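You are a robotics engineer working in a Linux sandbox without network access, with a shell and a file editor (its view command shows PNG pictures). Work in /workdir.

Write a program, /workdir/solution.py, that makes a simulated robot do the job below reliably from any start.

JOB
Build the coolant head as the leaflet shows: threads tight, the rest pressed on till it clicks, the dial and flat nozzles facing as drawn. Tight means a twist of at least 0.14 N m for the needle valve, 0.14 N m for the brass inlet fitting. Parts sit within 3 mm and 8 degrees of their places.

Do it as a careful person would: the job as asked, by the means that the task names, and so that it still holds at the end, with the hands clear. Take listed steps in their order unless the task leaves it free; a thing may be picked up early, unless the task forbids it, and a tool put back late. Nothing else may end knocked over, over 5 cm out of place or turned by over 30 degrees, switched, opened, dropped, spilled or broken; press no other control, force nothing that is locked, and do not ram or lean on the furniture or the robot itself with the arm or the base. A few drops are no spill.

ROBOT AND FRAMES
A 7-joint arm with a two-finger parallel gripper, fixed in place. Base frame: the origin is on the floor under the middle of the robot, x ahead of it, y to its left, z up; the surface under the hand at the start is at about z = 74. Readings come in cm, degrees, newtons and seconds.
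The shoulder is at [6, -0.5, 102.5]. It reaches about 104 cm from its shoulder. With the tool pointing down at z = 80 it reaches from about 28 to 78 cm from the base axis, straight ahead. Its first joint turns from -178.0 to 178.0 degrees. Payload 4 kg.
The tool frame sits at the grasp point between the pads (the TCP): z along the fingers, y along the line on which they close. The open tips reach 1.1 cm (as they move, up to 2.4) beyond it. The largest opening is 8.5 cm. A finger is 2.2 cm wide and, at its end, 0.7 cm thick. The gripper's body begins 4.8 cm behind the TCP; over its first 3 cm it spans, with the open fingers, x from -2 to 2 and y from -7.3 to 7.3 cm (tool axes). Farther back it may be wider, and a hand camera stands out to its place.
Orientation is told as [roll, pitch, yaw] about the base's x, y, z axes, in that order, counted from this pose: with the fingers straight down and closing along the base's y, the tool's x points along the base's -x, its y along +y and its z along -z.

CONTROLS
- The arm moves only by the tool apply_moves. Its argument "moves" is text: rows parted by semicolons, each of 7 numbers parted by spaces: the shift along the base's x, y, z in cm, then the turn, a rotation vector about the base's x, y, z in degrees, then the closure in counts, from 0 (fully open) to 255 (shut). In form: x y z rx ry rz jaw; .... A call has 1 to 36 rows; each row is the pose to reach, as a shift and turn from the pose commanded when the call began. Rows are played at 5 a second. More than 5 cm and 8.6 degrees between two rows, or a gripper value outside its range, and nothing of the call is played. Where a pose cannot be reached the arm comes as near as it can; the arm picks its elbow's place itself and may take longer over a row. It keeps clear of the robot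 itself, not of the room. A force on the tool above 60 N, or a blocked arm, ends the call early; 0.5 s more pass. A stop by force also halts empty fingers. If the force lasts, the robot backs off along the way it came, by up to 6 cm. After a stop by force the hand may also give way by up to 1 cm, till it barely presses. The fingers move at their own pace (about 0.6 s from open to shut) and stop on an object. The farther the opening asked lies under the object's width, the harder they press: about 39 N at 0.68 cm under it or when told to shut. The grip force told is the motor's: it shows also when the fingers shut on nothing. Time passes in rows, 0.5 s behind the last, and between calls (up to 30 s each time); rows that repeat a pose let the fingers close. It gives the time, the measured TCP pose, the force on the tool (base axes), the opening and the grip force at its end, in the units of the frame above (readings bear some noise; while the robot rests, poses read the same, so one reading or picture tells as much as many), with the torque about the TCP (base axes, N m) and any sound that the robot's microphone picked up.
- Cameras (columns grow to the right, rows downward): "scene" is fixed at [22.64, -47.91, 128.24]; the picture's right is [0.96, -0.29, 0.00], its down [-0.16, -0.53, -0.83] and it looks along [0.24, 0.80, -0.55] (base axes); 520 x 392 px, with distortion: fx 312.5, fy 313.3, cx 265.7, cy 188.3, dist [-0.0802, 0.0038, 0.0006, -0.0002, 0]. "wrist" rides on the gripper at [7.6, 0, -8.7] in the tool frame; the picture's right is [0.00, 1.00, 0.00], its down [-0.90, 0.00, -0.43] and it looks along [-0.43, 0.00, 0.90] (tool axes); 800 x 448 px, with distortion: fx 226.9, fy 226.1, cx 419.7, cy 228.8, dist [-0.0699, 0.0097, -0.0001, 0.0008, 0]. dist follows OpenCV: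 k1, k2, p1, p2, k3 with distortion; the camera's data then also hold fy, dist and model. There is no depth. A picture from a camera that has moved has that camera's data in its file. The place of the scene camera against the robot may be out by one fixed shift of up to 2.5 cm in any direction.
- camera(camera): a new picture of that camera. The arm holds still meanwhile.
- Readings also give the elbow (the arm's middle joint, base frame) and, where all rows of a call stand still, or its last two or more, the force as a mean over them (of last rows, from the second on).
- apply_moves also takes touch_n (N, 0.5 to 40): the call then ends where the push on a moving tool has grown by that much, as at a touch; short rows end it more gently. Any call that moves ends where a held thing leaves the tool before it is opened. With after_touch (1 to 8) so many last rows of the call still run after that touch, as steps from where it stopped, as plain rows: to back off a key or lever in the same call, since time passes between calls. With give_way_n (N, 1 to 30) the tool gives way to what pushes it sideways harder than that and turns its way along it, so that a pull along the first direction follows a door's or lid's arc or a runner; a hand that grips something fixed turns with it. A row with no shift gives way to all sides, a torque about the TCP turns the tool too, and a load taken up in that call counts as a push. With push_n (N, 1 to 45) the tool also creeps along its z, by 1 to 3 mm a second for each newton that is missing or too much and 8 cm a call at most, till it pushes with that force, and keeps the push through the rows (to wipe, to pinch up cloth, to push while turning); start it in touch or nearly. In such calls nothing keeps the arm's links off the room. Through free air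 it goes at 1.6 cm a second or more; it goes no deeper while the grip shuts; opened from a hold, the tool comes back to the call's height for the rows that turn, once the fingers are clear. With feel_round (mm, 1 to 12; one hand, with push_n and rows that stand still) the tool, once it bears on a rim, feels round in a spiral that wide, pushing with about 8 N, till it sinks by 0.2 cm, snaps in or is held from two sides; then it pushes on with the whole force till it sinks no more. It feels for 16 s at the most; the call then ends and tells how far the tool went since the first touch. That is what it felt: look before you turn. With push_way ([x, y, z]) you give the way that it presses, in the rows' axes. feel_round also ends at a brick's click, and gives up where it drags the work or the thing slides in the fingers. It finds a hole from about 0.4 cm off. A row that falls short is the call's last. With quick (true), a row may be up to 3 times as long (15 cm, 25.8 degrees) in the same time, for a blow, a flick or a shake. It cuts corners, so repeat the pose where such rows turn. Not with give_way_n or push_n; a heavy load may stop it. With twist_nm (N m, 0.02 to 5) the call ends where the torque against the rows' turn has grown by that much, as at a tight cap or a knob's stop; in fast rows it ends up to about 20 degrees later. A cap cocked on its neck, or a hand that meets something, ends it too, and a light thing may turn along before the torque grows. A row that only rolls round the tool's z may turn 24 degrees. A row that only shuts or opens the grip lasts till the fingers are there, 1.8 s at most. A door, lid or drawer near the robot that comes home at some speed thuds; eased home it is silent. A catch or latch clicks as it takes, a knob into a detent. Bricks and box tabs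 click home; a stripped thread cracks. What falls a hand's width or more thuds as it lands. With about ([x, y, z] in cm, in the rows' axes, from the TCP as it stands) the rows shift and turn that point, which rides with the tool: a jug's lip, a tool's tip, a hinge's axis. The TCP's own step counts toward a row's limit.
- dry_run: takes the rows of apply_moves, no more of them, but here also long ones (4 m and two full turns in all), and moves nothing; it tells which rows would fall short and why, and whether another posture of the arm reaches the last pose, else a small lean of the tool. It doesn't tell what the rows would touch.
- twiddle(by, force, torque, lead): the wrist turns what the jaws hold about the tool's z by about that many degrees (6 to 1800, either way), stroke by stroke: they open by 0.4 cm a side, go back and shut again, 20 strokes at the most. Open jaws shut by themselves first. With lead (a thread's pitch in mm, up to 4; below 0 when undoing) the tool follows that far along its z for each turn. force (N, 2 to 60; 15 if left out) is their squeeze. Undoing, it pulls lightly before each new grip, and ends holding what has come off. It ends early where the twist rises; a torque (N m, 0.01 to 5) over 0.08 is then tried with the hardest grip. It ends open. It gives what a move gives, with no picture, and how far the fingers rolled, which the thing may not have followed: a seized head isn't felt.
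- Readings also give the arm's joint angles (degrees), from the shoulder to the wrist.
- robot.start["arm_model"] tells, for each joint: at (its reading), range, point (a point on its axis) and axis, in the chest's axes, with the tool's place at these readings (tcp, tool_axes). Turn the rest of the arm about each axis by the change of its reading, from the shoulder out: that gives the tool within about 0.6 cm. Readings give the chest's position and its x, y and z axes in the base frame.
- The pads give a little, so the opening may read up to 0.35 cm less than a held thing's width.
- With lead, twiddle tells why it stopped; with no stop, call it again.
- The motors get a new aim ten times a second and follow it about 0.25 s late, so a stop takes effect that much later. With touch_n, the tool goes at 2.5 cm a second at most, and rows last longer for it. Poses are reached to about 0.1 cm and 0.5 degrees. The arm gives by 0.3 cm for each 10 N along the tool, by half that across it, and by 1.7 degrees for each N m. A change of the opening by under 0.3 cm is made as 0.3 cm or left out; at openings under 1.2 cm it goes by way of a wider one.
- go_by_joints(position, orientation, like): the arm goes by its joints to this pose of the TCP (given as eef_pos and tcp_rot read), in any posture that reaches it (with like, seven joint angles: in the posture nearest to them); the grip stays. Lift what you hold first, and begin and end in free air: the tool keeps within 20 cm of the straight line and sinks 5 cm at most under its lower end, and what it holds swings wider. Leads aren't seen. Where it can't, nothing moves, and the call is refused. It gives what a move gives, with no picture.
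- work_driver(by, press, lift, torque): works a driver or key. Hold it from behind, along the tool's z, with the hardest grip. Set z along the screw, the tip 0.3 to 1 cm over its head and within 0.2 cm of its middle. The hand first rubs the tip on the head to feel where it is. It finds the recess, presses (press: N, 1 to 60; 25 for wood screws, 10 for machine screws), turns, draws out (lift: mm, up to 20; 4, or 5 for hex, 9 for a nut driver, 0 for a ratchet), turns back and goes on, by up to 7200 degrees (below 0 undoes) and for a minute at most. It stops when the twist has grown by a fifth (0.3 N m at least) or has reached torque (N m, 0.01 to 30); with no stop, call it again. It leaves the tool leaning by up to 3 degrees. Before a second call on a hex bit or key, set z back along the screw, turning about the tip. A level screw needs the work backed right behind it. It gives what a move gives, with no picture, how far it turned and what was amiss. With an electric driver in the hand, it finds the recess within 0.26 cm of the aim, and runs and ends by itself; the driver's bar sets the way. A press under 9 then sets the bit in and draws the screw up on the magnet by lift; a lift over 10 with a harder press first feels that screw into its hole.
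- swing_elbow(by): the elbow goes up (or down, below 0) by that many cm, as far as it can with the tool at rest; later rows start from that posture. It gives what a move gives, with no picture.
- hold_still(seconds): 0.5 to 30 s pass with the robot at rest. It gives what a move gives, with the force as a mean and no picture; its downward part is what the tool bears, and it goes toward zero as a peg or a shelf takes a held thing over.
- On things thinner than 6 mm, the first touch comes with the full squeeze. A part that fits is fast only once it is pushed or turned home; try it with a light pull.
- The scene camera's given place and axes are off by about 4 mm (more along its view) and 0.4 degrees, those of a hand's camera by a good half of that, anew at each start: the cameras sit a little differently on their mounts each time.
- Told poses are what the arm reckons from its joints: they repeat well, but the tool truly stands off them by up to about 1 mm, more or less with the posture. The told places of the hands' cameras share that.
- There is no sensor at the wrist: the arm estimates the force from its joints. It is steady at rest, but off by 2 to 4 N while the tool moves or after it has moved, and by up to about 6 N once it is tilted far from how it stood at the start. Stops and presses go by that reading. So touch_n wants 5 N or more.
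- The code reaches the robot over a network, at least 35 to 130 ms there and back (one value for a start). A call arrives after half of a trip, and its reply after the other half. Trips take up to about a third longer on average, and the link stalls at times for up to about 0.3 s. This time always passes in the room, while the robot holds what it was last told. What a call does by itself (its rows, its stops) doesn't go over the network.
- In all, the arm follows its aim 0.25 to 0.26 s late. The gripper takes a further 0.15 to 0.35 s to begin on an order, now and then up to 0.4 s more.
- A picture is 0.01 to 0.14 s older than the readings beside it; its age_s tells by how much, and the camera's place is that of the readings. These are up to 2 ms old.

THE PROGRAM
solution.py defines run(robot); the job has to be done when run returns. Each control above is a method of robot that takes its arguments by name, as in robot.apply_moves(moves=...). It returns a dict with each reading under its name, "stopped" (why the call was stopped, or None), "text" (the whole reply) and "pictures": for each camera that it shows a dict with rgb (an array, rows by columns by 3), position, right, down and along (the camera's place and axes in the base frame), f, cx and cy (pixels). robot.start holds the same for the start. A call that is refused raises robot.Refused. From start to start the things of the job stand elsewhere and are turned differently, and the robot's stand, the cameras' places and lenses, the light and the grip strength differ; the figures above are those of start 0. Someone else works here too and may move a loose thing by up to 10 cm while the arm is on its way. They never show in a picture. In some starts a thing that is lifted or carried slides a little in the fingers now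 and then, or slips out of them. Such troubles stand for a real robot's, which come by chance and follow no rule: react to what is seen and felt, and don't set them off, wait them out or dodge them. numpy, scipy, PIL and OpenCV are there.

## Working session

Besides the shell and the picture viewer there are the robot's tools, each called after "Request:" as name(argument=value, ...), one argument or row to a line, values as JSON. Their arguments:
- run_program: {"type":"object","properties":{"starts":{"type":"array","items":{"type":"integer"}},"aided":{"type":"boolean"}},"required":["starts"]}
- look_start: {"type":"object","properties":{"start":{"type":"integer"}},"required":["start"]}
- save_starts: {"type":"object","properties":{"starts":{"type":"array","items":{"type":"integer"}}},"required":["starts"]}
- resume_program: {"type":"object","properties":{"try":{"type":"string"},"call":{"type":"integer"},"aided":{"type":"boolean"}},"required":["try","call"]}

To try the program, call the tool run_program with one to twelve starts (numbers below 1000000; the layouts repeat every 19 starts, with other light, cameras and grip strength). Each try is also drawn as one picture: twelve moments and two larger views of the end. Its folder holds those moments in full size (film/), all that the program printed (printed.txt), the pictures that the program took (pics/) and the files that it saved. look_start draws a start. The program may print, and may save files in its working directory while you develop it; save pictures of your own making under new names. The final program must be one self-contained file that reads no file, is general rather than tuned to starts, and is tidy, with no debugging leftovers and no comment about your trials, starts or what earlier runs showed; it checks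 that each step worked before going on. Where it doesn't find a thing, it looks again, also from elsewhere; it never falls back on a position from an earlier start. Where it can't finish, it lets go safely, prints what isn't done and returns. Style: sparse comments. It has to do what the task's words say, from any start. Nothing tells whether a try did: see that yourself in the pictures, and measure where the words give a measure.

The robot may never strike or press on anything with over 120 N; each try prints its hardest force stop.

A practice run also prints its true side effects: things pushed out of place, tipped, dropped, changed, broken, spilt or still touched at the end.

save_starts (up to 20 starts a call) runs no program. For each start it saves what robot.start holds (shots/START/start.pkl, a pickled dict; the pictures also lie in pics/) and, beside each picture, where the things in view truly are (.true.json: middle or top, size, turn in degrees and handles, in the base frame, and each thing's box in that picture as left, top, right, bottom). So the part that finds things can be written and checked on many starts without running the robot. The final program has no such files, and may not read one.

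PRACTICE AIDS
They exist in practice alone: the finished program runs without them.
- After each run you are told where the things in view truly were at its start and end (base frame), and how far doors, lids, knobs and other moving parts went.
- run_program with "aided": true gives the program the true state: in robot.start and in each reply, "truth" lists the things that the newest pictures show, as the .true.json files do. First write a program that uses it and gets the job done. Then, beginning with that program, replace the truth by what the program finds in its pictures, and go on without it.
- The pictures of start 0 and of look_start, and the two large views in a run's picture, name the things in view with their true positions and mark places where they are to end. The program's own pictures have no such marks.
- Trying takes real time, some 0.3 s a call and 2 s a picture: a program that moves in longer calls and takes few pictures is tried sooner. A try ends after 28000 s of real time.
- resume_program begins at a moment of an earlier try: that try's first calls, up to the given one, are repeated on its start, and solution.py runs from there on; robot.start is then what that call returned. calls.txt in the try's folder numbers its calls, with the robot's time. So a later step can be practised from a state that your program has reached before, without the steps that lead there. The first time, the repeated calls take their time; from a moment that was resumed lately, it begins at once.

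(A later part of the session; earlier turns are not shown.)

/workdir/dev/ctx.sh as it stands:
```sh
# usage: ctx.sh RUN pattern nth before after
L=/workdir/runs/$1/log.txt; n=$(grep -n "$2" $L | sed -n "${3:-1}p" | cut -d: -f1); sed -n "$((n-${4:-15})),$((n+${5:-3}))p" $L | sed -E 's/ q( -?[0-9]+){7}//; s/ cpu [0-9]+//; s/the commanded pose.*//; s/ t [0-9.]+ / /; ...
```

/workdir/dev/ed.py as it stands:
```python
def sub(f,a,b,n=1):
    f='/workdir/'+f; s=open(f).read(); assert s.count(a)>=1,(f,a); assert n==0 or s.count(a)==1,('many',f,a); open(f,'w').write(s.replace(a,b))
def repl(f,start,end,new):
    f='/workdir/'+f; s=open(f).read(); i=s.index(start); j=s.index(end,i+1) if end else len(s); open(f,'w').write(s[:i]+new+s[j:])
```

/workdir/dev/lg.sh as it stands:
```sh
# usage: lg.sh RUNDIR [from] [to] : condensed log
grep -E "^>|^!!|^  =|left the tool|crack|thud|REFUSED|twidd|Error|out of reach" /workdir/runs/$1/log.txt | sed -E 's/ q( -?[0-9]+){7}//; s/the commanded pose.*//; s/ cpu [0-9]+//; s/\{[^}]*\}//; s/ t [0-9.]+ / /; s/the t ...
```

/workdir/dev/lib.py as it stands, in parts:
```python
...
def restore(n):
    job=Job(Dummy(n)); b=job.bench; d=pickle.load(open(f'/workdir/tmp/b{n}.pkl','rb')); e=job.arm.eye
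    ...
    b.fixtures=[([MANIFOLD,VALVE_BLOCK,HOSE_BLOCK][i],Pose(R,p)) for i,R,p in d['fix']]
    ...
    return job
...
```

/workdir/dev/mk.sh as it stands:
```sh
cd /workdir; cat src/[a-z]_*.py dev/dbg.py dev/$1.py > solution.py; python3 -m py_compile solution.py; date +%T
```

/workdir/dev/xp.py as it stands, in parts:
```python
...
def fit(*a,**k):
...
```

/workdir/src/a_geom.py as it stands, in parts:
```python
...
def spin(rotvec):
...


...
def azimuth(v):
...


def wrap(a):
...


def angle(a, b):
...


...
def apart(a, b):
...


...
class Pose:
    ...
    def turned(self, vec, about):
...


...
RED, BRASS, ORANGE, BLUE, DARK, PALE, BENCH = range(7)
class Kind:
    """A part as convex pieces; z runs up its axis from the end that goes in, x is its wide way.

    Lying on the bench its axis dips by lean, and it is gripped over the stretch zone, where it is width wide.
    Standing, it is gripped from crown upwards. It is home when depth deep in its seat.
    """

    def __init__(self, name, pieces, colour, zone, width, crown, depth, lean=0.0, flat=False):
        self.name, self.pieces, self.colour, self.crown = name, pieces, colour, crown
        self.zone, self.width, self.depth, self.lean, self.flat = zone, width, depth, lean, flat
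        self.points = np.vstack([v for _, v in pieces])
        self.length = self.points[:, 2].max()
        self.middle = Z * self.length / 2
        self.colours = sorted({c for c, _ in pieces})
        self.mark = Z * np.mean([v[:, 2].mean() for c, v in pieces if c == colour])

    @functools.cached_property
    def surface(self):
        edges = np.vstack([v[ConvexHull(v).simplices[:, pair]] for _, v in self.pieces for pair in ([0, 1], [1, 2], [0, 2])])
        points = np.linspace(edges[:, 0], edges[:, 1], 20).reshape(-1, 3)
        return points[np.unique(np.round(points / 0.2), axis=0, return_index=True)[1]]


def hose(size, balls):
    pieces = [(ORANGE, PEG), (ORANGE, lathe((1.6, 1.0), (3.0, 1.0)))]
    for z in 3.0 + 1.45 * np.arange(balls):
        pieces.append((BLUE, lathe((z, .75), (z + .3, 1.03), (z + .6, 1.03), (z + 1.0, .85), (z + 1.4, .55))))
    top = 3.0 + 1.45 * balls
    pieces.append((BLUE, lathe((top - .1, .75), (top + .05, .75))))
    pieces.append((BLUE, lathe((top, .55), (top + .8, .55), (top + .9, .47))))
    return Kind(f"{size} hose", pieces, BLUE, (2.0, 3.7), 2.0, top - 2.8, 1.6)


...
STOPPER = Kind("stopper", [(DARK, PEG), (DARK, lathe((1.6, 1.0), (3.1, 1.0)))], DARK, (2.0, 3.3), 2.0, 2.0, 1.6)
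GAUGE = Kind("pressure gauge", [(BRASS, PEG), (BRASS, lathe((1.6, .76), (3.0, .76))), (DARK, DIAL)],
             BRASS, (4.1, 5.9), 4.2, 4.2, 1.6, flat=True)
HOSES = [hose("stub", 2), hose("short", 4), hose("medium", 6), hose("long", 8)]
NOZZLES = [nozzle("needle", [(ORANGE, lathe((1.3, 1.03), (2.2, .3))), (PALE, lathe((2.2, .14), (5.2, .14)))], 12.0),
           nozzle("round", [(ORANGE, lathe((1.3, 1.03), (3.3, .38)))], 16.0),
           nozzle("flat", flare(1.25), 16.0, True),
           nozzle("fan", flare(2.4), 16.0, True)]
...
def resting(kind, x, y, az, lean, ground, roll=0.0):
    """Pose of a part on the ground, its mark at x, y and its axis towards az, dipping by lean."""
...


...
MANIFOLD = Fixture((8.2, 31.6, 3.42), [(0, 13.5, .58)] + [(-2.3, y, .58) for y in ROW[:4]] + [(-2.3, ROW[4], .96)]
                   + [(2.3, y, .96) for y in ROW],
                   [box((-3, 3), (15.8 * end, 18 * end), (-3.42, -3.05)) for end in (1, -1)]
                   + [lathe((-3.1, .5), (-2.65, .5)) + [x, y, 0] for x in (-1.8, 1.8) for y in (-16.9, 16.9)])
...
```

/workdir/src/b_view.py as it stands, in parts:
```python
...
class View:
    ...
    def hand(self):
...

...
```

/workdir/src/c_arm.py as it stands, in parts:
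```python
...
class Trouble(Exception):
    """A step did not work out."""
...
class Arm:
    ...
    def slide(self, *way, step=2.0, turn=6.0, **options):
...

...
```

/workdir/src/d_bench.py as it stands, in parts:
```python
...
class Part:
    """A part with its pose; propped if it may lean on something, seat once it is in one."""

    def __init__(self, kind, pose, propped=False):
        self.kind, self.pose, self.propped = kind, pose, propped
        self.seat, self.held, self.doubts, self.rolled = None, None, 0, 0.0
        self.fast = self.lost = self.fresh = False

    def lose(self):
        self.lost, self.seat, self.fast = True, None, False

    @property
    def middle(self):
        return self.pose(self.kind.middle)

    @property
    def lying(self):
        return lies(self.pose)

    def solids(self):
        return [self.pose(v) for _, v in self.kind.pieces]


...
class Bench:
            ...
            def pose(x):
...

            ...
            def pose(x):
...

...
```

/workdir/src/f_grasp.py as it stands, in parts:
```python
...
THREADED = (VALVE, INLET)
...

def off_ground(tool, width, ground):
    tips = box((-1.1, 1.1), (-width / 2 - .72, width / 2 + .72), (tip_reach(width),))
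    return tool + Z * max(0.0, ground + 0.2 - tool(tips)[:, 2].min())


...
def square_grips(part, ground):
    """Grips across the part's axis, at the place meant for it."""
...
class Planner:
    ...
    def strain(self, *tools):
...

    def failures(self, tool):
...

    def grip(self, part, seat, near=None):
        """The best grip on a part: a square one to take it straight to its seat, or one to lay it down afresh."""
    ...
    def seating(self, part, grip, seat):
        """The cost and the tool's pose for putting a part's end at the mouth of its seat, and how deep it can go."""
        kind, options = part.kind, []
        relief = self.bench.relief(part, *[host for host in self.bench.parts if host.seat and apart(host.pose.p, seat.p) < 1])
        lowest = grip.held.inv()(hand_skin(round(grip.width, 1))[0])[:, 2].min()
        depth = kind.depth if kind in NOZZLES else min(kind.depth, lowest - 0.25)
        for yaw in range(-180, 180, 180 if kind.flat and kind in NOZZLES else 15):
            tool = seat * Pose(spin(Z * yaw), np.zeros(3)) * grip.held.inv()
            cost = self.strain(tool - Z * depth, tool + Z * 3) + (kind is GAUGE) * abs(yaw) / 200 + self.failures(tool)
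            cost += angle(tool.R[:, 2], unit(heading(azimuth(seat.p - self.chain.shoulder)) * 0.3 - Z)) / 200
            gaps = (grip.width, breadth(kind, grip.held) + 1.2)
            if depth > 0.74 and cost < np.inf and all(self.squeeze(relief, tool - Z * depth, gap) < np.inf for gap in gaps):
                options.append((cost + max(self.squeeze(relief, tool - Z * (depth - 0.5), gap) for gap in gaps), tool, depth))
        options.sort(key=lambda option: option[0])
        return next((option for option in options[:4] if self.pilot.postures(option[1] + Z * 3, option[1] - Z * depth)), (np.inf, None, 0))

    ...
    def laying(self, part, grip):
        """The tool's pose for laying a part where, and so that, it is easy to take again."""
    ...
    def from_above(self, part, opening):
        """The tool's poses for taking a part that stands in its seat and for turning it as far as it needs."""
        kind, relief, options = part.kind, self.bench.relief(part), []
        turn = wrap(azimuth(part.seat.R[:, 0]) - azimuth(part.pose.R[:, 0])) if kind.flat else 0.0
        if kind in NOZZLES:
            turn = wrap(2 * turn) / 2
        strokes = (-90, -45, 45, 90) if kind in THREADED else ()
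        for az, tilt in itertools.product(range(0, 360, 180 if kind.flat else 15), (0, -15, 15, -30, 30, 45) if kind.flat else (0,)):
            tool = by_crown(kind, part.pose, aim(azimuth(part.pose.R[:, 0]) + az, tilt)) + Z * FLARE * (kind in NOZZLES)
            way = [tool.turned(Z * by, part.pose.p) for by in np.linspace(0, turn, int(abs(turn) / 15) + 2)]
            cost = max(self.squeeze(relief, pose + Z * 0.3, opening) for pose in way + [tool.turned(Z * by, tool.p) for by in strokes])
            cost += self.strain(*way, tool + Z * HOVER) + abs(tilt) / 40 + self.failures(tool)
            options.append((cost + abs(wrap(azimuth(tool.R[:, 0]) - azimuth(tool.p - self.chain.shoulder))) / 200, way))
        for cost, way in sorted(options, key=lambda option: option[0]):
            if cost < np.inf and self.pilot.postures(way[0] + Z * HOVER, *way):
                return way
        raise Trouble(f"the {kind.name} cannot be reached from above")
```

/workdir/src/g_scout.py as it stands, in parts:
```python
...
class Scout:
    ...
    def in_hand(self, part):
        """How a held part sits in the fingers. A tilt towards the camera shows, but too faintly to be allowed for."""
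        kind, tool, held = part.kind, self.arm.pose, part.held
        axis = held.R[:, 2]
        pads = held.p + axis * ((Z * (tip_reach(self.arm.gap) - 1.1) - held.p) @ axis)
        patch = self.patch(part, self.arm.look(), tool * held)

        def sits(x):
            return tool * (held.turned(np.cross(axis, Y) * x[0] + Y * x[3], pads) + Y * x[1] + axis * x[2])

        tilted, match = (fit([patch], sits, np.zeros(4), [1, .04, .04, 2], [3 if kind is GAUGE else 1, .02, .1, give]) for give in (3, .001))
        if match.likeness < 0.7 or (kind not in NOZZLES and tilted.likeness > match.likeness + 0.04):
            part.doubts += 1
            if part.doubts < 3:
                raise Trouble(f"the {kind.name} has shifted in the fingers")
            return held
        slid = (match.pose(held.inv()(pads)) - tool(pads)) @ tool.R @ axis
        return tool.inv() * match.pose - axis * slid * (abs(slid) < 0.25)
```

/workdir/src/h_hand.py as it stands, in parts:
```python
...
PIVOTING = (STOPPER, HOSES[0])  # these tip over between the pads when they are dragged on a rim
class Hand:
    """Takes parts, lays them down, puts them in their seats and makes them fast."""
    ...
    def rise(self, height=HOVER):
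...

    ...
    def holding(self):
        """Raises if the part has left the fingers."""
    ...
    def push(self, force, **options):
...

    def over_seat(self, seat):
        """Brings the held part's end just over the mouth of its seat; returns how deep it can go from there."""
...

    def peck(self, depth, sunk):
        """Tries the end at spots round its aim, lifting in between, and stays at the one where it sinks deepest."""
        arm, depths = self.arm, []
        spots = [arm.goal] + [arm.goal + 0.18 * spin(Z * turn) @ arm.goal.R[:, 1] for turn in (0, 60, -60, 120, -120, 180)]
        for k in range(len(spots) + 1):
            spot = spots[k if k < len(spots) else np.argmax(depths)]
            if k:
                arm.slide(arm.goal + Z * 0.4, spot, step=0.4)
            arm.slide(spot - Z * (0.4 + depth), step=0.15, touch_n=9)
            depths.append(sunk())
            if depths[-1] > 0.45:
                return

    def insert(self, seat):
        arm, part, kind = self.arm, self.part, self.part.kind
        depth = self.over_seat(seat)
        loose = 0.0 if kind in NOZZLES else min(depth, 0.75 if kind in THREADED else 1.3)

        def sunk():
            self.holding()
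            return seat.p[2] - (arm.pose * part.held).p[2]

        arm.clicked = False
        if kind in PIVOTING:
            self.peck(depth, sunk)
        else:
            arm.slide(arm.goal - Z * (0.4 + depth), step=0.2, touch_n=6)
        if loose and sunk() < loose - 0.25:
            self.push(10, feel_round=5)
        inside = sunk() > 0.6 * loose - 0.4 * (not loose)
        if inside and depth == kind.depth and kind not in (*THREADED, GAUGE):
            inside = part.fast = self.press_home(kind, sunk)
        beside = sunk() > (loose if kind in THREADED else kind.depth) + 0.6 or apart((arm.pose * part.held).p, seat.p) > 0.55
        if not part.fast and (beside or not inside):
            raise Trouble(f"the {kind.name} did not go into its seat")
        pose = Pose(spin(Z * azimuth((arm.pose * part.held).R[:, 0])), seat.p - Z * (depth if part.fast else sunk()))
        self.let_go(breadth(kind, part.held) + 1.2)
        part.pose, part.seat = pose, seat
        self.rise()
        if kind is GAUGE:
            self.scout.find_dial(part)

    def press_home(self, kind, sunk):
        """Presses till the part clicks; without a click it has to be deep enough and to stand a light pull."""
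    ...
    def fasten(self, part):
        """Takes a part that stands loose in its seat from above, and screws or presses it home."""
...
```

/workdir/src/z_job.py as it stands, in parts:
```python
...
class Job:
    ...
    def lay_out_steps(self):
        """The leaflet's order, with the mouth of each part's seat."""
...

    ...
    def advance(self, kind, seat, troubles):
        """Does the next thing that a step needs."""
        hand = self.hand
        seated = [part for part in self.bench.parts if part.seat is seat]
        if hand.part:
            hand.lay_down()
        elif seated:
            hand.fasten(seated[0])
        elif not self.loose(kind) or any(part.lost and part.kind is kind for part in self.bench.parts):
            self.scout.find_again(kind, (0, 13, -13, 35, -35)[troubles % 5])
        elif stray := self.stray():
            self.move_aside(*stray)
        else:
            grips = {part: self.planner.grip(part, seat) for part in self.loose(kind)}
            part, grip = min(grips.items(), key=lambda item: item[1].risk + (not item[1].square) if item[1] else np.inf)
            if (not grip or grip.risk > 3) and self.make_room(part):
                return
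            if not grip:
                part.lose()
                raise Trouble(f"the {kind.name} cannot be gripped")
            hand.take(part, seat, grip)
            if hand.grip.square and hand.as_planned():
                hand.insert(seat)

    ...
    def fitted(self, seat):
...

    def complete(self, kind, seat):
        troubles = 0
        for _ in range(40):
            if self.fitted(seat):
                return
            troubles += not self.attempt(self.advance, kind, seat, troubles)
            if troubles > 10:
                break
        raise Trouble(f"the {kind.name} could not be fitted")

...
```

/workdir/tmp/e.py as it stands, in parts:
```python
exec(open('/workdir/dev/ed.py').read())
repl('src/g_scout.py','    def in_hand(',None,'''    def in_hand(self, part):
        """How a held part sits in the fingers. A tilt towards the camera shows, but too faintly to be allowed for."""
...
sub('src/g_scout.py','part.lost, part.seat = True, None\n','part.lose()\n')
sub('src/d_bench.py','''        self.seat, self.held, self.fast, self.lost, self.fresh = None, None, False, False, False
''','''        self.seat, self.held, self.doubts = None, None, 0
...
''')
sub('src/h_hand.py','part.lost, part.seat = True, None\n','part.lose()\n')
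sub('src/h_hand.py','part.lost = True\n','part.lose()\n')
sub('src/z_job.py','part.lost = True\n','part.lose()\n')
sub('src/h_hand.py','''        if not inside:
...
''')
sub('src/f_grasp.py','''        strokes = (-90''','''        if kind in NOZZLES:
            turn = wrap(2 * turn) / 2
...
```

```bash
cd /workdir; python3 - <<'E'
exec(open('dev/ed.py').read())
sub('src/a_geom.py','pieces, BLUE, (2.0, 3.7), 2.0, top - 2.8, 1.6)','pieces, BLUE, (top - 2.55, top - 0.9), 2.0, top - 2.8, 1.6)')
sub('src/f_grasp.py','''        for yaw in range(-180, 180, 180 if kind.flat and kind in NOZZLES else 15):
''','''        for yaw in range(-180, 180, 15):
''')
sub('src/f_grasp.py','''            cost = self.strain(tool - Z * depth, tool + Z * 3) + (kind is GAUGE) * abs(yaw) / 200 + self.failures(tool)
''','''            cost = self.strain(tool - Z * depth, tool + Z * 3) + abs(turn_to_face(kind, -yaw)) / 200 + self.failures(tool)
''')
sub('src/f_grasp.py','''        turn = wrap(azimuth(part.seat.R[:, 0]) - azimuth(part.pose.R[:, 0])) if kind.flat else 0.0
        if kind in NOZZLES:
            turn = wrap(2 * turn) / 2
''','''        turn = part.askew
''')
sub('src/f_grasp.py','abs(turn_to_face(kind, -yaw))','abs(kind.turn_needed(yaw))')
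sub('src/a_geom.py','''    @functools.cached_property
    def surface(self):''','''    def turn_needed(self, yaw):
        """The turn that makes it face as drawn when it stands at this yaw in its seat."""
        return self.flat * (wrap(-2 * yaw) / 2 if self in NOZZLES else wrap(-yaw))

    @functools.cached_property
    def surface(self):''')
sub('src/d_bench.py','''    def solids(self):''','''    @property
    def askew(self):
        return self.kind.turn_needed(azimuth(self.pose.R[:, 0]) - azimuth(self.seat.R[:, 0]))

    def solids(self):''')
sub('src/z_job.py','''        elif seated:
            hand.fasten(seated[0])
''','''        elif seated:
            (hand.square_up if seated[0].fast else hand.fasten)(seated[0])
''')
sub('src/z_job.py','''            if self.fitted(seat):
                return
''','''            if self.fitted(seat) and abs(self.fitted(seat).askew) < 10:
                return
''')
repl('src/g_scout.py','        def sits(x):','        if match.likeness < 0.7 or','''        def sits(x):
            return tool * (held.turned(across * x[0] + Y * x[4], pads) + Y * x[1] + axis * x[2] + across * x[3])

        slack = [3 if kind is GAUGE else 1, .02, *((.05, .1) if endwise(held) else (.1, .0001))]
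        tilted, match = (fit([patch], sits, np.zeros(5), [1, .04, .04, .04, 2], [*slack, give]) for give in (3, .001))
''')
sub('src/g_scout.py','''        axis = held.R[:, 2]
''','''        axis, across = held.R[:, 2], np.cross(held.R[:, 2], Y)
''')
sub('src/f_grasp.py','''def off_ground(''','''def endwise(held):
    return angle(held.R[:, 2], -Z) < 20


def off_ground(''')
repl('src/h_hand.py','    def peck(self','        pose = Pose(spin(Z * azimuth((arm.pose * part.held).R[:, 0])), seat.p - Z','''    def sunk(self, seat):
        self.holding()
        return seat.p[2] - (self.arm.pose * self.part.held).p[2]

    def peck(self, seat, depth):
        """Tries the end at spots round its aim, lifting in between, and stays at the one where it sinks deepest."""
        arm, depths = self.arm, []
        spots = [arm.goal] + [arm.goal + 0.18 * spin(Z * turn) @ arm.goal.R[:, 1] for turn in (0, 60, -60, 120, -120, 180)]
        for k in range(len(spots) + 1):
            spot = spots[k if k < len(spots) else np.argmax(depths)]
            if k:
                arm.slide(arm.goal + Z * 0.4, spot, step=0.4)
            arm.slide(spot - Z * (0.4 + depth), step=0.15, touch_n=9)
            depths.append(self.sunk(seat))
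            if depths[-1] > 0.45:
                return

    def enter(self, seat, spiral):
        """Lets the held part into its seat, and presses it home if the grip allows; False if it did not go in."""
        arm, part, kind = self.arm, self.part, self.part.kind
        depth = self.over_seat(seat)
        loose = 0.0 if kind in NOZZLES else min(depth, 0.75 if kind in THREADED else 1.3)
        arm.clicked = False
        if kind in PIVOTING:
            self.peck(seat, depth)
        else:
            arm.slide(arm.goal - Z * (0.4 + depth), step=0.2, touch_n=6)
        if loose and self.sunk(seat) < loose - 0.25:
            self.push(10, feel_round=spiral)
        if self.sunk(seat) < (0.6 * loose or -0.4):
            return False
        if depth == kind.depth and kind not in (*THREADED, GAUGE):
            part.fast = self.press_home(kind, lambda: self.sunk(seat))
            return part.fast
        return self.sunk(seat) < (loose if kind in THREADED else kind.depth) + 0.6 and apart((arm.pose * part.held).p, seat.p) < 0.55

    def insert(self, seat):
        """A part held endwise shows in the picture how it has shifted, and so gets further tries."""
        arm, part, kind = self.arm, self.part, self.part.kind
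        for spiral in (5, 8, 11) if endwise(part.held) else (5,):
            if self.enter(seat, spiral):
                break
            self.rise(2.5)
        else:
            raise Trouble(f"the {kind.name} did not go into its seat")
''')
sub('src/h_hand.py','seat.p - Z * (depth if part.fast else sunk()))','seat.p - Z * (kind.depth if part.fast else self.sunk(seat)))')
E
cat > tmp/p5.py <<'E'
exec(open('/workdir/dev/lib.py').read())
for n in map(int,sys.argv[1:]):
    job=restore(n); b=job.bench; b.table=b.manifold.p[2]-MANIFOLD.height; pl=job.planner; job.lay_out_steps(); out=[]; t=time.time()
    for kind,seat in job.steps:
        part=job.loose(kind)[0]; s=kind.name[:2]+kind.name.split()[-1][:1]+':'
        if kind in HOSES+NOZZLES[2:]+[STOPPER]:
            part.pose=resting(kind,45,0,0,kind.lean,b.table); g=[g for g in square_grips(part,b.table)][5 if not kind.flat else 2]; part.held=g.held
            job.arm.pose=Pose(job.arm.pose.R,seat.p)
            try:
                p=pl.laying(part,g)*g.held; part.held=None
                part.pose=resting(kind,*p(kind.mark)[:2],azimuth(p.R[:,2]),kind.lean,b.table); part.propped=False
                g=pl.grip(part,seat)
                if not g or not g.square: s+='LOOP'
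                else:
                    c,tool,depth=pl.seating(part,g,seat); part.seat=seat; part.pose=tool*g.held-Z*kind.depth
                    s+='t%.0f r%.1f c%.1f'%(angle(g.tool.R[:,2],-Z),g.risk,c)+(' d%.1f'%depth if depth<kind.depth else '')
                    if kind.flat:
                        s+=' y%.0f'%part.askew
                        try: w=pl.from_above(part,3.2); s+='/t%.0f'%angle(w[0].R[:,2],-Z)
                        except Trouble: s+='NOTOP'
            except Trouble as e: s+='NOLAY'
            out.append(s)
        part.held=None; part.seat,part.fast,part.pose=seat,True,seat-Z*kind.depth
    print(n,round(time.time()-t),*out,flush=True)
E
(python3 tmp/p5.py $(seq 19 28) > tmp/o1.txt 2>&1 &  python3 tmp/p5.py $(seq 29 37) > tmp/o2.txt 2>&1; wait); cat tmp/o1.txt tmp/o2.txt
```

```text
19 4 sts:t51 r0.0 c0.2 d1.0 sth:t57 r0.0 c0.2 shh:t51 r0.0 c0.1 meh:t51 r0.0 c0.1 loh:t51 r0.0 c0.1 fln:t57 r0.0 c0.4 y15/t0 fan:t57 r0.0 c0.4 y-45/t0
20 4 sts:t51 r0.0 c0.3 d1.0 sth:t57 r0.0 c0.2 shh:t51 r0.0 c0.1 meh:t51 r0.0 c0.1 loh:t51 r0.0 c0.1 fln:t57 r0.0 c0.4 y15/t0 fan:t64 r0.0 c0.4 y-45/t0
21 4 sts:t51 r0.0 c0.2 d1.0 sth:t57 r0.0 c0.2 shh:t51 r0.0 c0.1 meh:t51 r0.0 c0.1 loh:t51 r0.0 c0.1 fln:t61 r0.4 c0.4 y30/t0 fan:t57 r0.0 c0.4 y-45/t0
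22 4 sts:t51 r0.0 c0.2 d1.0 sth:t57 r0.0 c0.2 shh:t51 r0.0 c0.1 meh:t51 r0.0 c0.1 loh:t51 r0.0 c0.1 fln:t57 r0.0 c0.3 y15/t0 fan:t57 r0.0 c0.4 y-45/t0
23 4 sts:t51 r0.0 c0.2 d1.0 sth:t57 r0.0 c0.2 shh:t51 r0.0 c0.1 meh:t51 r0.0 c0.1 loh:t51 r0.0 c0.1 fln:t51 r0.0 c0.8 y30/t0 fan:t57 r0.0 c0.4 y-45/t0
24 4 sts:t51 r0.0 c0.3 d1.0 sth:t57 r0.0 c0.2 shh:t51 r0.0 c0.1 meh:t51 r0.0 c0.1 loh:t51 r0.0 c0.1 fln:t51 r0.0 c0.8 y30/t0 fan:t57 r0.0 c0.4 y-45/t0
25 4 sts:t51 r0.0 c0.3 d1.0 sth:t51 r0.0 c0.3 shh:t51 r0.0 c0.1 meh:t51 r0.0 c0.1 loh:t51 r0.0 c0.1 fln:t51 r0.0 c0.3 y0/t0 fan:t61 r0.0 c0.4 y-45/t0
26 4 sts:t51 r0.0 c0.3 d1.0 sth:t57 r0.0 c0.2 shh:t51 r0.0 c0.1 meh:t51 r0.0 c0.1 loh:t51 r0.0 c0.1 fln:t51 r0.0 c0.8 y30/t0 fan:t57 r0.0 c0.4 y-45/t0
27 4 sts:t51 r0.0 c0.3 d1.0 sth:t51 r0.0 c0.3 shh:t51 r0.0 c0.1 meh:t51 r0.0 c0.1 loh:t51 r0.0 c0.1 fln:t64 r0.0 c0.4 y15/t0 fan:t61 r0.0 c0.4 y-45/t0
28 4 sts:t51 r0.0 c0.2 d1.0 sth:t57 r0.0 c0.2 shh:t51 r0.0 c0.1 meh:t51 r0.0 c0.1 loh:t51 r0.0 c0.1 fln:t64 r0.0 c0.3 y15/t0 fan:t57 r0.0 c0.4 y-45/t0
29 4 sts:t51 r0.0 c0.3 d1.0 sth:t51 r0.0 c0.3 shh:t51 r0.0 c0.1 meh:t51 r0.0 c0.1 loh:t51 r0.0 c0.1 fln:t57 r0.0 c0.4 y15/t0 fan:t64 r0.0 c0.4 y-45/t0
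30 4 sts:t51 r0.0 c0.3 d1.0 sth:t57 r0.0 c0.2 shh:t51 r0.0 c0.1 meh:t51 r0.0 c0.1 loh:t51 r0.0 c0.1 fln:t51 r0.0 c0.8 y30/t0 fan:t57 r0.0 c0.4 y-45/t0
31 4 sts:t51 r0.0 c0.3 d1.0 sth:t57 r0.0 c0.2 shh:t51 r0.0 c0.1 meh:t51 r0.0 c0.1 loh:t51 r0.0 c0.1 fln:t57 r0.0 c0.4 y15/t0 fan:t64 r0.0 c0.4 y-45/t0
32 4 sts:t51 r0.0 c0.3 d1.0 sth:t57 r0.0 c0.2 shh:t51 r0.0 c0.1 meh:t51 r0.0 c0.1 loh:t51 r0.0 c0.1 fln:t64 r0.0 c0.4 y15/t0 fan:t61 r0.0 c0.4 y-45/t0
33 5 sts:t51 r0.0 c0.3 d1.0 sth:t61 r0.0 c0.2 shh:t51 r0.0 c0.1 meh:t51 r0.0 c0.1 loh:t51 r0.0 c0.1 fln:t64 r0.0 c0.5 y30/t0 fan:t57 r0.0 c0.4 y-45/t0
34 5 sts:t51 r0.0 c0.3 d1.0 sth:t57 r0.0 c0.2 shh:t51 r0.0 c0.1 meh:t51 r0.0 c0.1 loh:t51 r0.0 c0.1 fln:t64 r0.0 c0.3 y15/t0 fan:t61 r0.0 c0.4 y-45/t0
35 4 sts:t51 r0.0 c0.2 d1.0 sth:t61 r0.0 c0.2 shh:t51 r0.0 c0.1 meh:t51 r0.0 c0.1 loh:t51 r0.0 c0.1 fln:t57 r0.0 c0.3 y15/t0 fan:t57 r0.0 c0.4 y-45/t0
36 4 sts:t51 r0.0 c0.3 d1.0 sth:t57 r0.0 c0.2 shh:t51 r0.0 c0.1 meh:t51 r0.0 c0.1 loh:t51 r0.0 c0.1 fln:t57 r0.0 c0.4 y15/t0 fan:t64 r0.0 c0.4 y-45/t0
37 4 sts:t51 r0.0 c0.3 d1.0 sth:t57 r0.0 c0.2 shh:t51 r0.0 c0.1 meh:t51 r0.0 c0.1 loh:t51 r0.0 c0.1 fln:t57 r0.0 c0.4 y15/t0 fan:t64 r0.0 c0.4 y-45/t0
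```

```bash
cd /workdir; cat > dev/e13.py <<'E'
_in=Hand.insert
def _i2(self,seat):
    if self.part.kind in (HOSES[1],HOSES[3]) and endwise(self.part.held): raise Trouble('forced')
    return _in(self,seat)
Hand.insert=_i2
E
cat dev/j1.py dev/e13.py > dev/xp.py; sh dev/mk.sh xp
```

```text
21:04:56
```

Request:
run_program(
  starts=[53,54,57],
)

```text
start 53: the program ran to its end; ended at 1735 s after 687 calls; force stops 0; side effects: none; picture: runs/030_start53/film.png
truly, at the start (base frame, cm): needle valve middle [54.1, 57.9, 75.1], turned 64.0 degrees; needle valve middle [69.2, 32.8, 75.1], turned 85.0 degrees; needle valve middle [49.7, 34.0, 75.3], turned -96.0 degrees; needle valve middle [63.5, 46.5, 75.1], turned 124.0 degrees; brass inlet fitting middle [41.4, 35.7, 75.2], turned -138.0 degrees; black stopper middle [33.7, 36.7, 75.0], turned 60.0 degrees; pressure gauge middle [64.4, 28.1, 75.1], turned -4.0 degrees; stub coolant hose middle [57.3, -1.4, 75.0], turned -102.0 degrees; short coolant hose middle [62.0, -5.2, 79.6], turned -90.0 degrees; medium coolant hose middle [62.0, -19.6, 81.1], turned -90.0 degrees; long coolant hose middle [62.0, -10.0, 82.5], turned -90.0 degrees; needle nozzle middle [60.3, 19.2, 74.7], turned -42.0 degrees; round nozzle middle [71.6, -19.8, 74.9], turned -46.0 degrees; flat nozzle middle [43.7, -22.2, 74.8], turned 142.0 degrees; fan nozzle middle [44.3, -11.0, 74.8], turned -32.0 degrees; valve block middle [55.0, 43.4, 75.2], turned -91.0 degrees
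truly, at the end (base frame, cm): needle valve middle [49.2, 23.1, 78.3], turned 179.0 degrees; needle valve middle [49.2, 17.7, 78.3], turned -119.0 degrees; needle valve middle [49.2, 6.9, 78.3], turned -163.0 degrees; needle valve middle [49.2, 12.3, 78.3], turned -116.0 degrees; brass inlet fitting middle [51.5, 28.5, 78.8], turned 150.0 degrees; black stopper middle [49.2, 1.5, 77.4], turned -86.0 degrees; pressure gauge middle [53.8, 1.5, 79.4], turned -90.0 degrees; stub coolant hose middle [53.8, 23.1, 79.2], turned -121.0 degrees; short coolant hose middle [53.8, 17.7, 80.7], turned 92.0 degrees; medium coolant hose middle [53.8, 12.3, 82.1], turned 104.0 degrees; long coolant hose middle [53.8, 6.9, 83.6], turned 128.0 degrees; needle nozzle middle [53.8, 23.0, 84.3], turned 150.0 degrees; round nozzle middle [53.8, 17.7, 86.3], turned -179.0 degrees; flat nozzle middle [53.8, 12.3, 89.4], turned 90.0 degrees; fan nozzle middle [53.8, 6.9, 92.3], turned 90.0 degrees; hose block middle [62.0, -10.0, 75.2], turned -90.0 degrees
trying again: there is no clear way for the hand
trying again: there is no clear way for the hand
trying again: forced
trying again: the short hose is not where it was
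trying again: forced
the coolant head is built

start 54: the program ran to its end; ended at 1277 s after 439 calls; force stops 0; side effects: none; picture: runs/030_start54/film.png
truly, at the start (base frame, cm): needle valve middle [79.5, -20.9, 75.1], turned -12.0 degrees; needle valve middle [67.1, -24.2, 75.1], turned -137.0 degrees; needle valve middle [62.4, -37.3, 75.1], turned 115.0 degrees; needle valve middle [52.7, -18.5, 75.1], turned -179.0 degrees; brass inlet fitting middle [69.0, 1.9, 75.2], turned 4.0 degrees; black stopper middle [46.1, -18.9, 75.0], turned 55.0 degrees; pressure gauge middle [30.2, -35.3, 75.1], turned 17.0 degrees; stub coolant hose middle [21.8, -66.3, 75.0], turned -61.0 degrees; short coolant hose middle [43.7, -51.0, 79.6], turned -135.0 degrees; medium coolant hose middle [33.5, -61.2, 81.1], turned -135.0 degrees; long coolant hose middle [40.3, -54.4, 82.5], turned -135.0 degrees; needle nozzle middle [31.6, -51.1, 74.7], turned 162.0 degrees; round nozzle middle [57.6, -43.8, 74.9], turned -125.0 degrees; flat nozzle middle [39.9, -27.2, 74.8], turned -116.0 degrees; fan nozzle middle [23.1, -27.0, 74.8], turned 71.0 degrees; valve block middle [73.0, -5.6, 75.2], turned -133.0 degrees
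truly, at the end (base frame, cm): needle valve middle [54.7, -22.0, 78.3], turned 139.0 degrees; needle valve middle [47.0, -29.6, 78.3], turned -175.0 degrees; needle valve middle [50.8, -25.8, 78.3], turned -165.0 degrees; needle valve middle [43.2, -33.4, 78.3], turned -153.0 degrees; brass inlet fitting middle [60.1, -19.8, 78.8], turned 165.0 degrees; black stopper middle [39.4, -37.3, 77.4], turned 177.0 degrees; pressure gauge middle [42.6, -40.5, 79.4], turned -135.0 degrees; stub coolant hose middle [57.9, -25.2, 79.2], turned 98.0 degrees; short coolant hose middle [43.7, -51.0, 79.6], turned -135.0 degrees; medium coolant hose middle [33.5, -61.2, 81.1], turned -135.0 degrees; long coolant hose middle [40.3, -54.4, 82.5], turned -135.0 degrees; needle nozzle middle [31.6, -51.1, 74.7], turned 162.0 degrees; round nozzle middle [57.6, -43.8, 74.9], turned -125.0 degrees; flat nozzle middle [39.9, -27.2, 74.8], turned -116.0 degrees; fan nozzle middle [23.1, -27.0, 74.8], turned 71.0 degrees; hose block middle [40.3, -54.4, 75.2], turned -135.0 degrees
trying again: forced
trying again: there is no place to lay the short hose
trying again: there is no place to lay the short hose
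trying again: there is no place to lay the short hose
trying again: there is no place to lay the short hose
trying again: there is no place to lay the short hose
trying again: there is no place to lay the short hose
trying again: there is no place to lay the short hose
trying again: there is no place to lay the short hose
trying again: there is no place to lay the short hose
trying again: there is no place to lay the short hose
giving up: the short hose could not be fitted
trying again: there is no place to lay the short hose
trying again: there is no place to lay the short hose
trying again: there is no place to lay the short hose
not done: short hose, medium hose, long hose, needle nozzle, round nozzle, flat nozzle, fan nozzle

start 57: the program ran to its end; ended at 1714 s after 638 calls; force stops 0; side effects: none; picture: runs/030_start57/film.png
truly, at the start (base frame, cm): needle valve middle [46.4, 34.4, 75.1], turned -153.0 degrees; needle valve middle [49.1, 22.6, 75.1], turned -143.0 degrees; needle valve middle [67.4, 28.3, 75.1], turned -86.0 degrees; needle valve middle [67.1, 20.2, 75.1], turned 118.0 degrees; brass inlet fitting middle [69.7, 36.9, 75.2], turned -151.0 degrees; black stopper middle [65.8, 13.6, 75.0], turned 24.0 degrees; pressure gauge middle [43.0, 16.0, 75.1], turned 87.0 degrees; stub coolant hose middle [53.4, -13.3, 75.0], turned -111.0 degrees; short coolant hose middle [68.3, -1.6, 79.6], turned -90.0 degrees; medium coolant hose middle [68.4, -16.0, 81.1], turned -90.0 degrees; long coolant hose middle [68.4, -6.4, 82.5], turned -90.0 degrees; needle nozzle middle [62.0, -25.1, 74.7], turned 77.0 degrees; round nozzle middle [45.1, 1.6, 74.9], turned -97.0 degrees; flat nozzle middle [42.3, -8.6, 74.8],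 turned -61.0 degrees; fan nozzle middle [68.9, -23.3, 74.8], turned -7.0 degrees; valve block middle [61.0, 49.5, 75.2], turned -90.0 degrees
truly, at the end (base frame, cm): needle valve middle [54.2, 28.1, 78.3], turned -167.0 degrees; needle valve middle [54.2, 11.9, 78.3], turned -123.0 degrees; needle valve middle [54.2, 22.7, 78.3], turned -147.0 degrees; needle valve middle [54.2, 17.3, 78.3], turned -135.0 degrees; brass inlet fitting middle [56.5, 33.5, 78.8], turned -134.0 degrees; black stopper middle [54.2, 6.5, 77.4], turned -89.0 degrees; pressure gauge middle [58.8, 6.5, 79.4], turned -90.0 degrees; stub coolant hose middle [58.8, 28.1, 79.2], turned -166.0 degrees; short coolant hose middle [58.8, 22.7, 80.7], turned 108.0 degrees; medium coolant hose middle [58.8, 17.3, 82.1], turned -76.0 degrees; long coolant hose middle [58.8, 11.9, 83.6], turned 113.0 degrees; needle nozzle middle [58.8, 28.1, 84.3], turned 176.0 degrees; round nozzle middle [58.8, 22.7, 86.3], turned 168.0 degrees; flat nozzle middle [58.8, 17.3, 89.4], turned 93.0 degrees; fan nozzle middle [58.8, 11.9, 92.3], turned 90.0 degrees; hose block middle [68.3, -6.4, 75.2], turned -90.0 degrees
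trying again: forced
trying again: the short hose is not where it was
trying again: forced
the coolant head is built
```

```bash
cd /workdir; sh dev/lg.sh 030_start57 | awk '/take stub/{p=1} p' | cut -c1-110 | head -48; sh dev/ctx.sh 030_start57 "short hose is not where" 1 14 0 150; grep -n "no clear way" -B3 -A3 runs/030_start53/log.txt | sed -E 's/ cpu [0-9]+//; s/ +/ /g; s/ F [-0-9. ]+gap/ gap/' | cut -c1-150 | head -20
```

```text
> take stub hose G(r0.0 c1.3 t61 w2.0 o4.4 sq1)
 = refit 22 stub hose like 0.98 sight 1.00 moved [ 0.05 -0.05 0. ] turn 0.0 
 = inhand 23 stub hose like 0.95 -> 0.97 (0.97) lat 0.10 ax -0.00 turn 0.3
 = push 30 lat 0.02 rad -0.05 dz -0.25 CLICK Fz 29.7 sunk 1.76
 = letgo end [ 0.14 0.11 -1.76]
> take short hose G(r0.0 c0.1 t15 w2.0 o4.4 sq1)
 = refit 24 short hose like 0.95 sight 0.99 moved [-0.03 -0.34 0. ] turn 0.1 
> lay_down
> take short hose G(r0.0 c1.1 t51 w2.0 o4.4 sq1)
 = refit 25 short hose like 0.00 sight 0.00 moved [4.16 3.99 0. ] turn 105.4 
!! take the short hose is not where it was
> find_again short hose 
> take short hose G(r0.0 c1.1 t45 w2.0 o4.4 sq1)
 = refit 26 short hose like 0.98 sight 1.00 moved [0.01 0.06 0. ] turn 0.4 
 = inhand 27 short hose like 0.91 -> 0.96 (0.96) lat 0.18 ax 0.04 turn 0.2
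 = push 10 feel lat 0.12 rad 0.04 dz -1.39 held Fz 1.5 sunk 1.65
 = push 30 lat 0.02 rad 0.19 dz -0.23 CLICK Fz 30.8 sunk 1.81
 = letgo end [ 0.51 0.45 -1.81]
> take medium hose G(r0.0 c0.1 t0 w2.0 o4.4 sq1)
 = refit 28 medium hose like 0.97 sight 1.00 moved [ 0.06 -0.3 0. ] turn 0.9 
 = inhand 29 medium hose like 0.96 -> 0.96 (0.96) lat 0.02 ax -0.11 turn 0.2
 = push 30 lat 0.06 rad -0.20 dz -0.14 CLICK Fz 29.3 sunk 1.64
 = letgo end [ 0.32 0.05 -1.64]
> take long hose G(r0.0 c0.1 t0 w2.0 o4.4 sq1)
 = refit 30 long hose like 0.98 sight 1.00 moved [-0. -0.3 0. ] turn 0.6 
> lay_down
> take long hose G(r0.0 c1.1 t51 w2.0 o4.4 sq1)
 = refit 31 long hose like 0.98 sight 1.00 moved [ 0.23 0.2 -0. ] turn 90.0 
 = inhand 32 long hose like 0.95 -> 0.97 (0.97) lat 0.02 ax -0.05 turn 0.4
 = push 30 lat 0.08 rad 0.18 dz -0.19 CLICK Fz 31.1 sunk 1.77
 = letgo end [ 0.65 0.15 -1.77]
> take needle nozzle G(r0.0 c1.5 t45 w2.1 o4.5 sq1)
 = refit 33 needle nozzle like 0.98 sight 0.87 moved [-0.05 0.08 0. ] turn 0.6 
 = inhand 34 needle nozzle like 0.86 -> 0.87 (0.86) lat 0.10 ax -0.06 turn 1.8
 = push 20 lat 0.03 rad -0.01 dz -0.80 CLICK Fz 21.1 sunk 0.88
 = letgo end [ 0.19 0.07 -0.88]
> take round nozzle G(r0.0 c1.7 t45 w2.1 o4.5 sq1)
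 = refit 35 round nozzle like 0.99 sight 0.99 moved [ 0.06 -0.04 0. ] turn 0.4 
 = inhand 36 round nozzle like 0.84 -> 0.86 (0.88) lat 0.16 ax 0.03 turn 2.0
 = push 20 lat -0.00 rad -0.02 dz -0.08 Fz 20.4 sunk -0.13
 = push 20 feel lat 0.27 rad 0.02 dz -0.95 CLICK held Fz 0.1 sunk 0.85
 = letgo end [ 0.06 0.16 -0.85]
> take flat nozzle G(r1.2 c1.8 t64 w2.1 o4.5 sq1)
 = refit 37 flat nozzle like 0.99 sight 1.00 moved [ 0.01 -0.06 0. ] turn 0.4 
 #533 go_by_joints REFUSED [60.65 2.43 94.37] [ -9. 21. -16. 118. 77. 8. 45.]
 = inhand 38 flat nozzle like 0.95 -> 0.97 (0.98) lat 0.13 ax 0.00 turn 0.6
 = push 20 lat -0.01 rad 0.03 dz -0.64 CLICK Fz 19.1 sunk 0.90
 = letgo end [ 0.08 0.12 -0.9 ]
 #361 go_by dq 0 p 56.1 14.97 88.9 F 0.8 -3.1 0.1 gap 1.91
 #362 go_by dq 1 p 43.87 28.59 85.66 F 0.9 -1.1 -1.1 gap 1.91
 #363 go_by dq 0 p 37.88 36.1 87.12 F 0.5 -3.5 -2.2 gap 1.91
 #364 apply 1r [0.06 0 -1.98 0.01 0 -0.01 255] p 37.92 36.07 85.18 F -0.7 -4.8 -1.6 gap 1.91
 #365 apply 6r [0 0 -3 0 0 0 255] {'touch_n': 8} p 37.93 36.05 82.12 F 1.4 -1.6 -1.0 gap 1.91
 #366 apply 6r [0 0 -1.5 -0 0 0 255] {'touch_n': 6} p 37.91 36.03 80.63 F -0.2 -4.8 0.4 gap 1.91
 #367 apply 3r [0 0 0 0 0 0 150] p 37.92 36.03 80.63 F -0.1 -4.8 0.4 gap 3.49
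 #368 apply 4r [0 0 4.5 0 0 0 150] p 37.91 36.03 85.16 F -0.5 -2.3 -1.6 gap 3.49
> take short hose G(r0.0 c1.1 t51 w2.0 o4.4 sq1)
 #369 apply 3r [0 0 0 0 0 0 30] p 37.91 36.04 85.12 F -0.5 -2.3 -1.6 gap 7.48
 #370 go_by dq 0 p 34.69 36.3 82.92 F -1.2 -2.0 -0.5 gap 7.48
 #371 go_by dq 0 p 38.05 36.49 81.12 F 0.8 -3.0 -1.0 gap 7.48
 #372 camera
 = refit 25 short hose like 0.00 sight 0.00 mid [43.51 42.32 75.04] moved [4.16 3.99 0. ] turn 105.4 
!! take the short hose is not where it was
116- #87 apply 3r [0 0 0 0 0 0 131] t 266.1 p 49.22 23.09 81.12 q 45 42 27 97 -25 47 -100 gap 4.17
117- #88 apply 4r [0 0 4.5 0 0 0 131] t 267.4 p 49.2 23.07 85.58 q 46 38 29 95 -23 53 -102 gap 4.17
118-> take needle valve G(r0.1 c0.4 t40 w2.6 o5.0 sq0)
119:!! take there is no clear way for the hand
120-> back_off
121-> take needle valve G(r0.6 c0.1 t20 w2.6 o4.2 sq0)
122:!! take there is no clear way for the hand
123-> back_off
124-> take needle valve G(r1.0 c0.1 t20 w4.5 o6.9 sq0)
125- #89 apply 3r [0 0 0 0 0 0 30] t 275.2 p 49.19 23.06 85.61 q 46 38 29 95 -23 53 -102 gap 7.56
```

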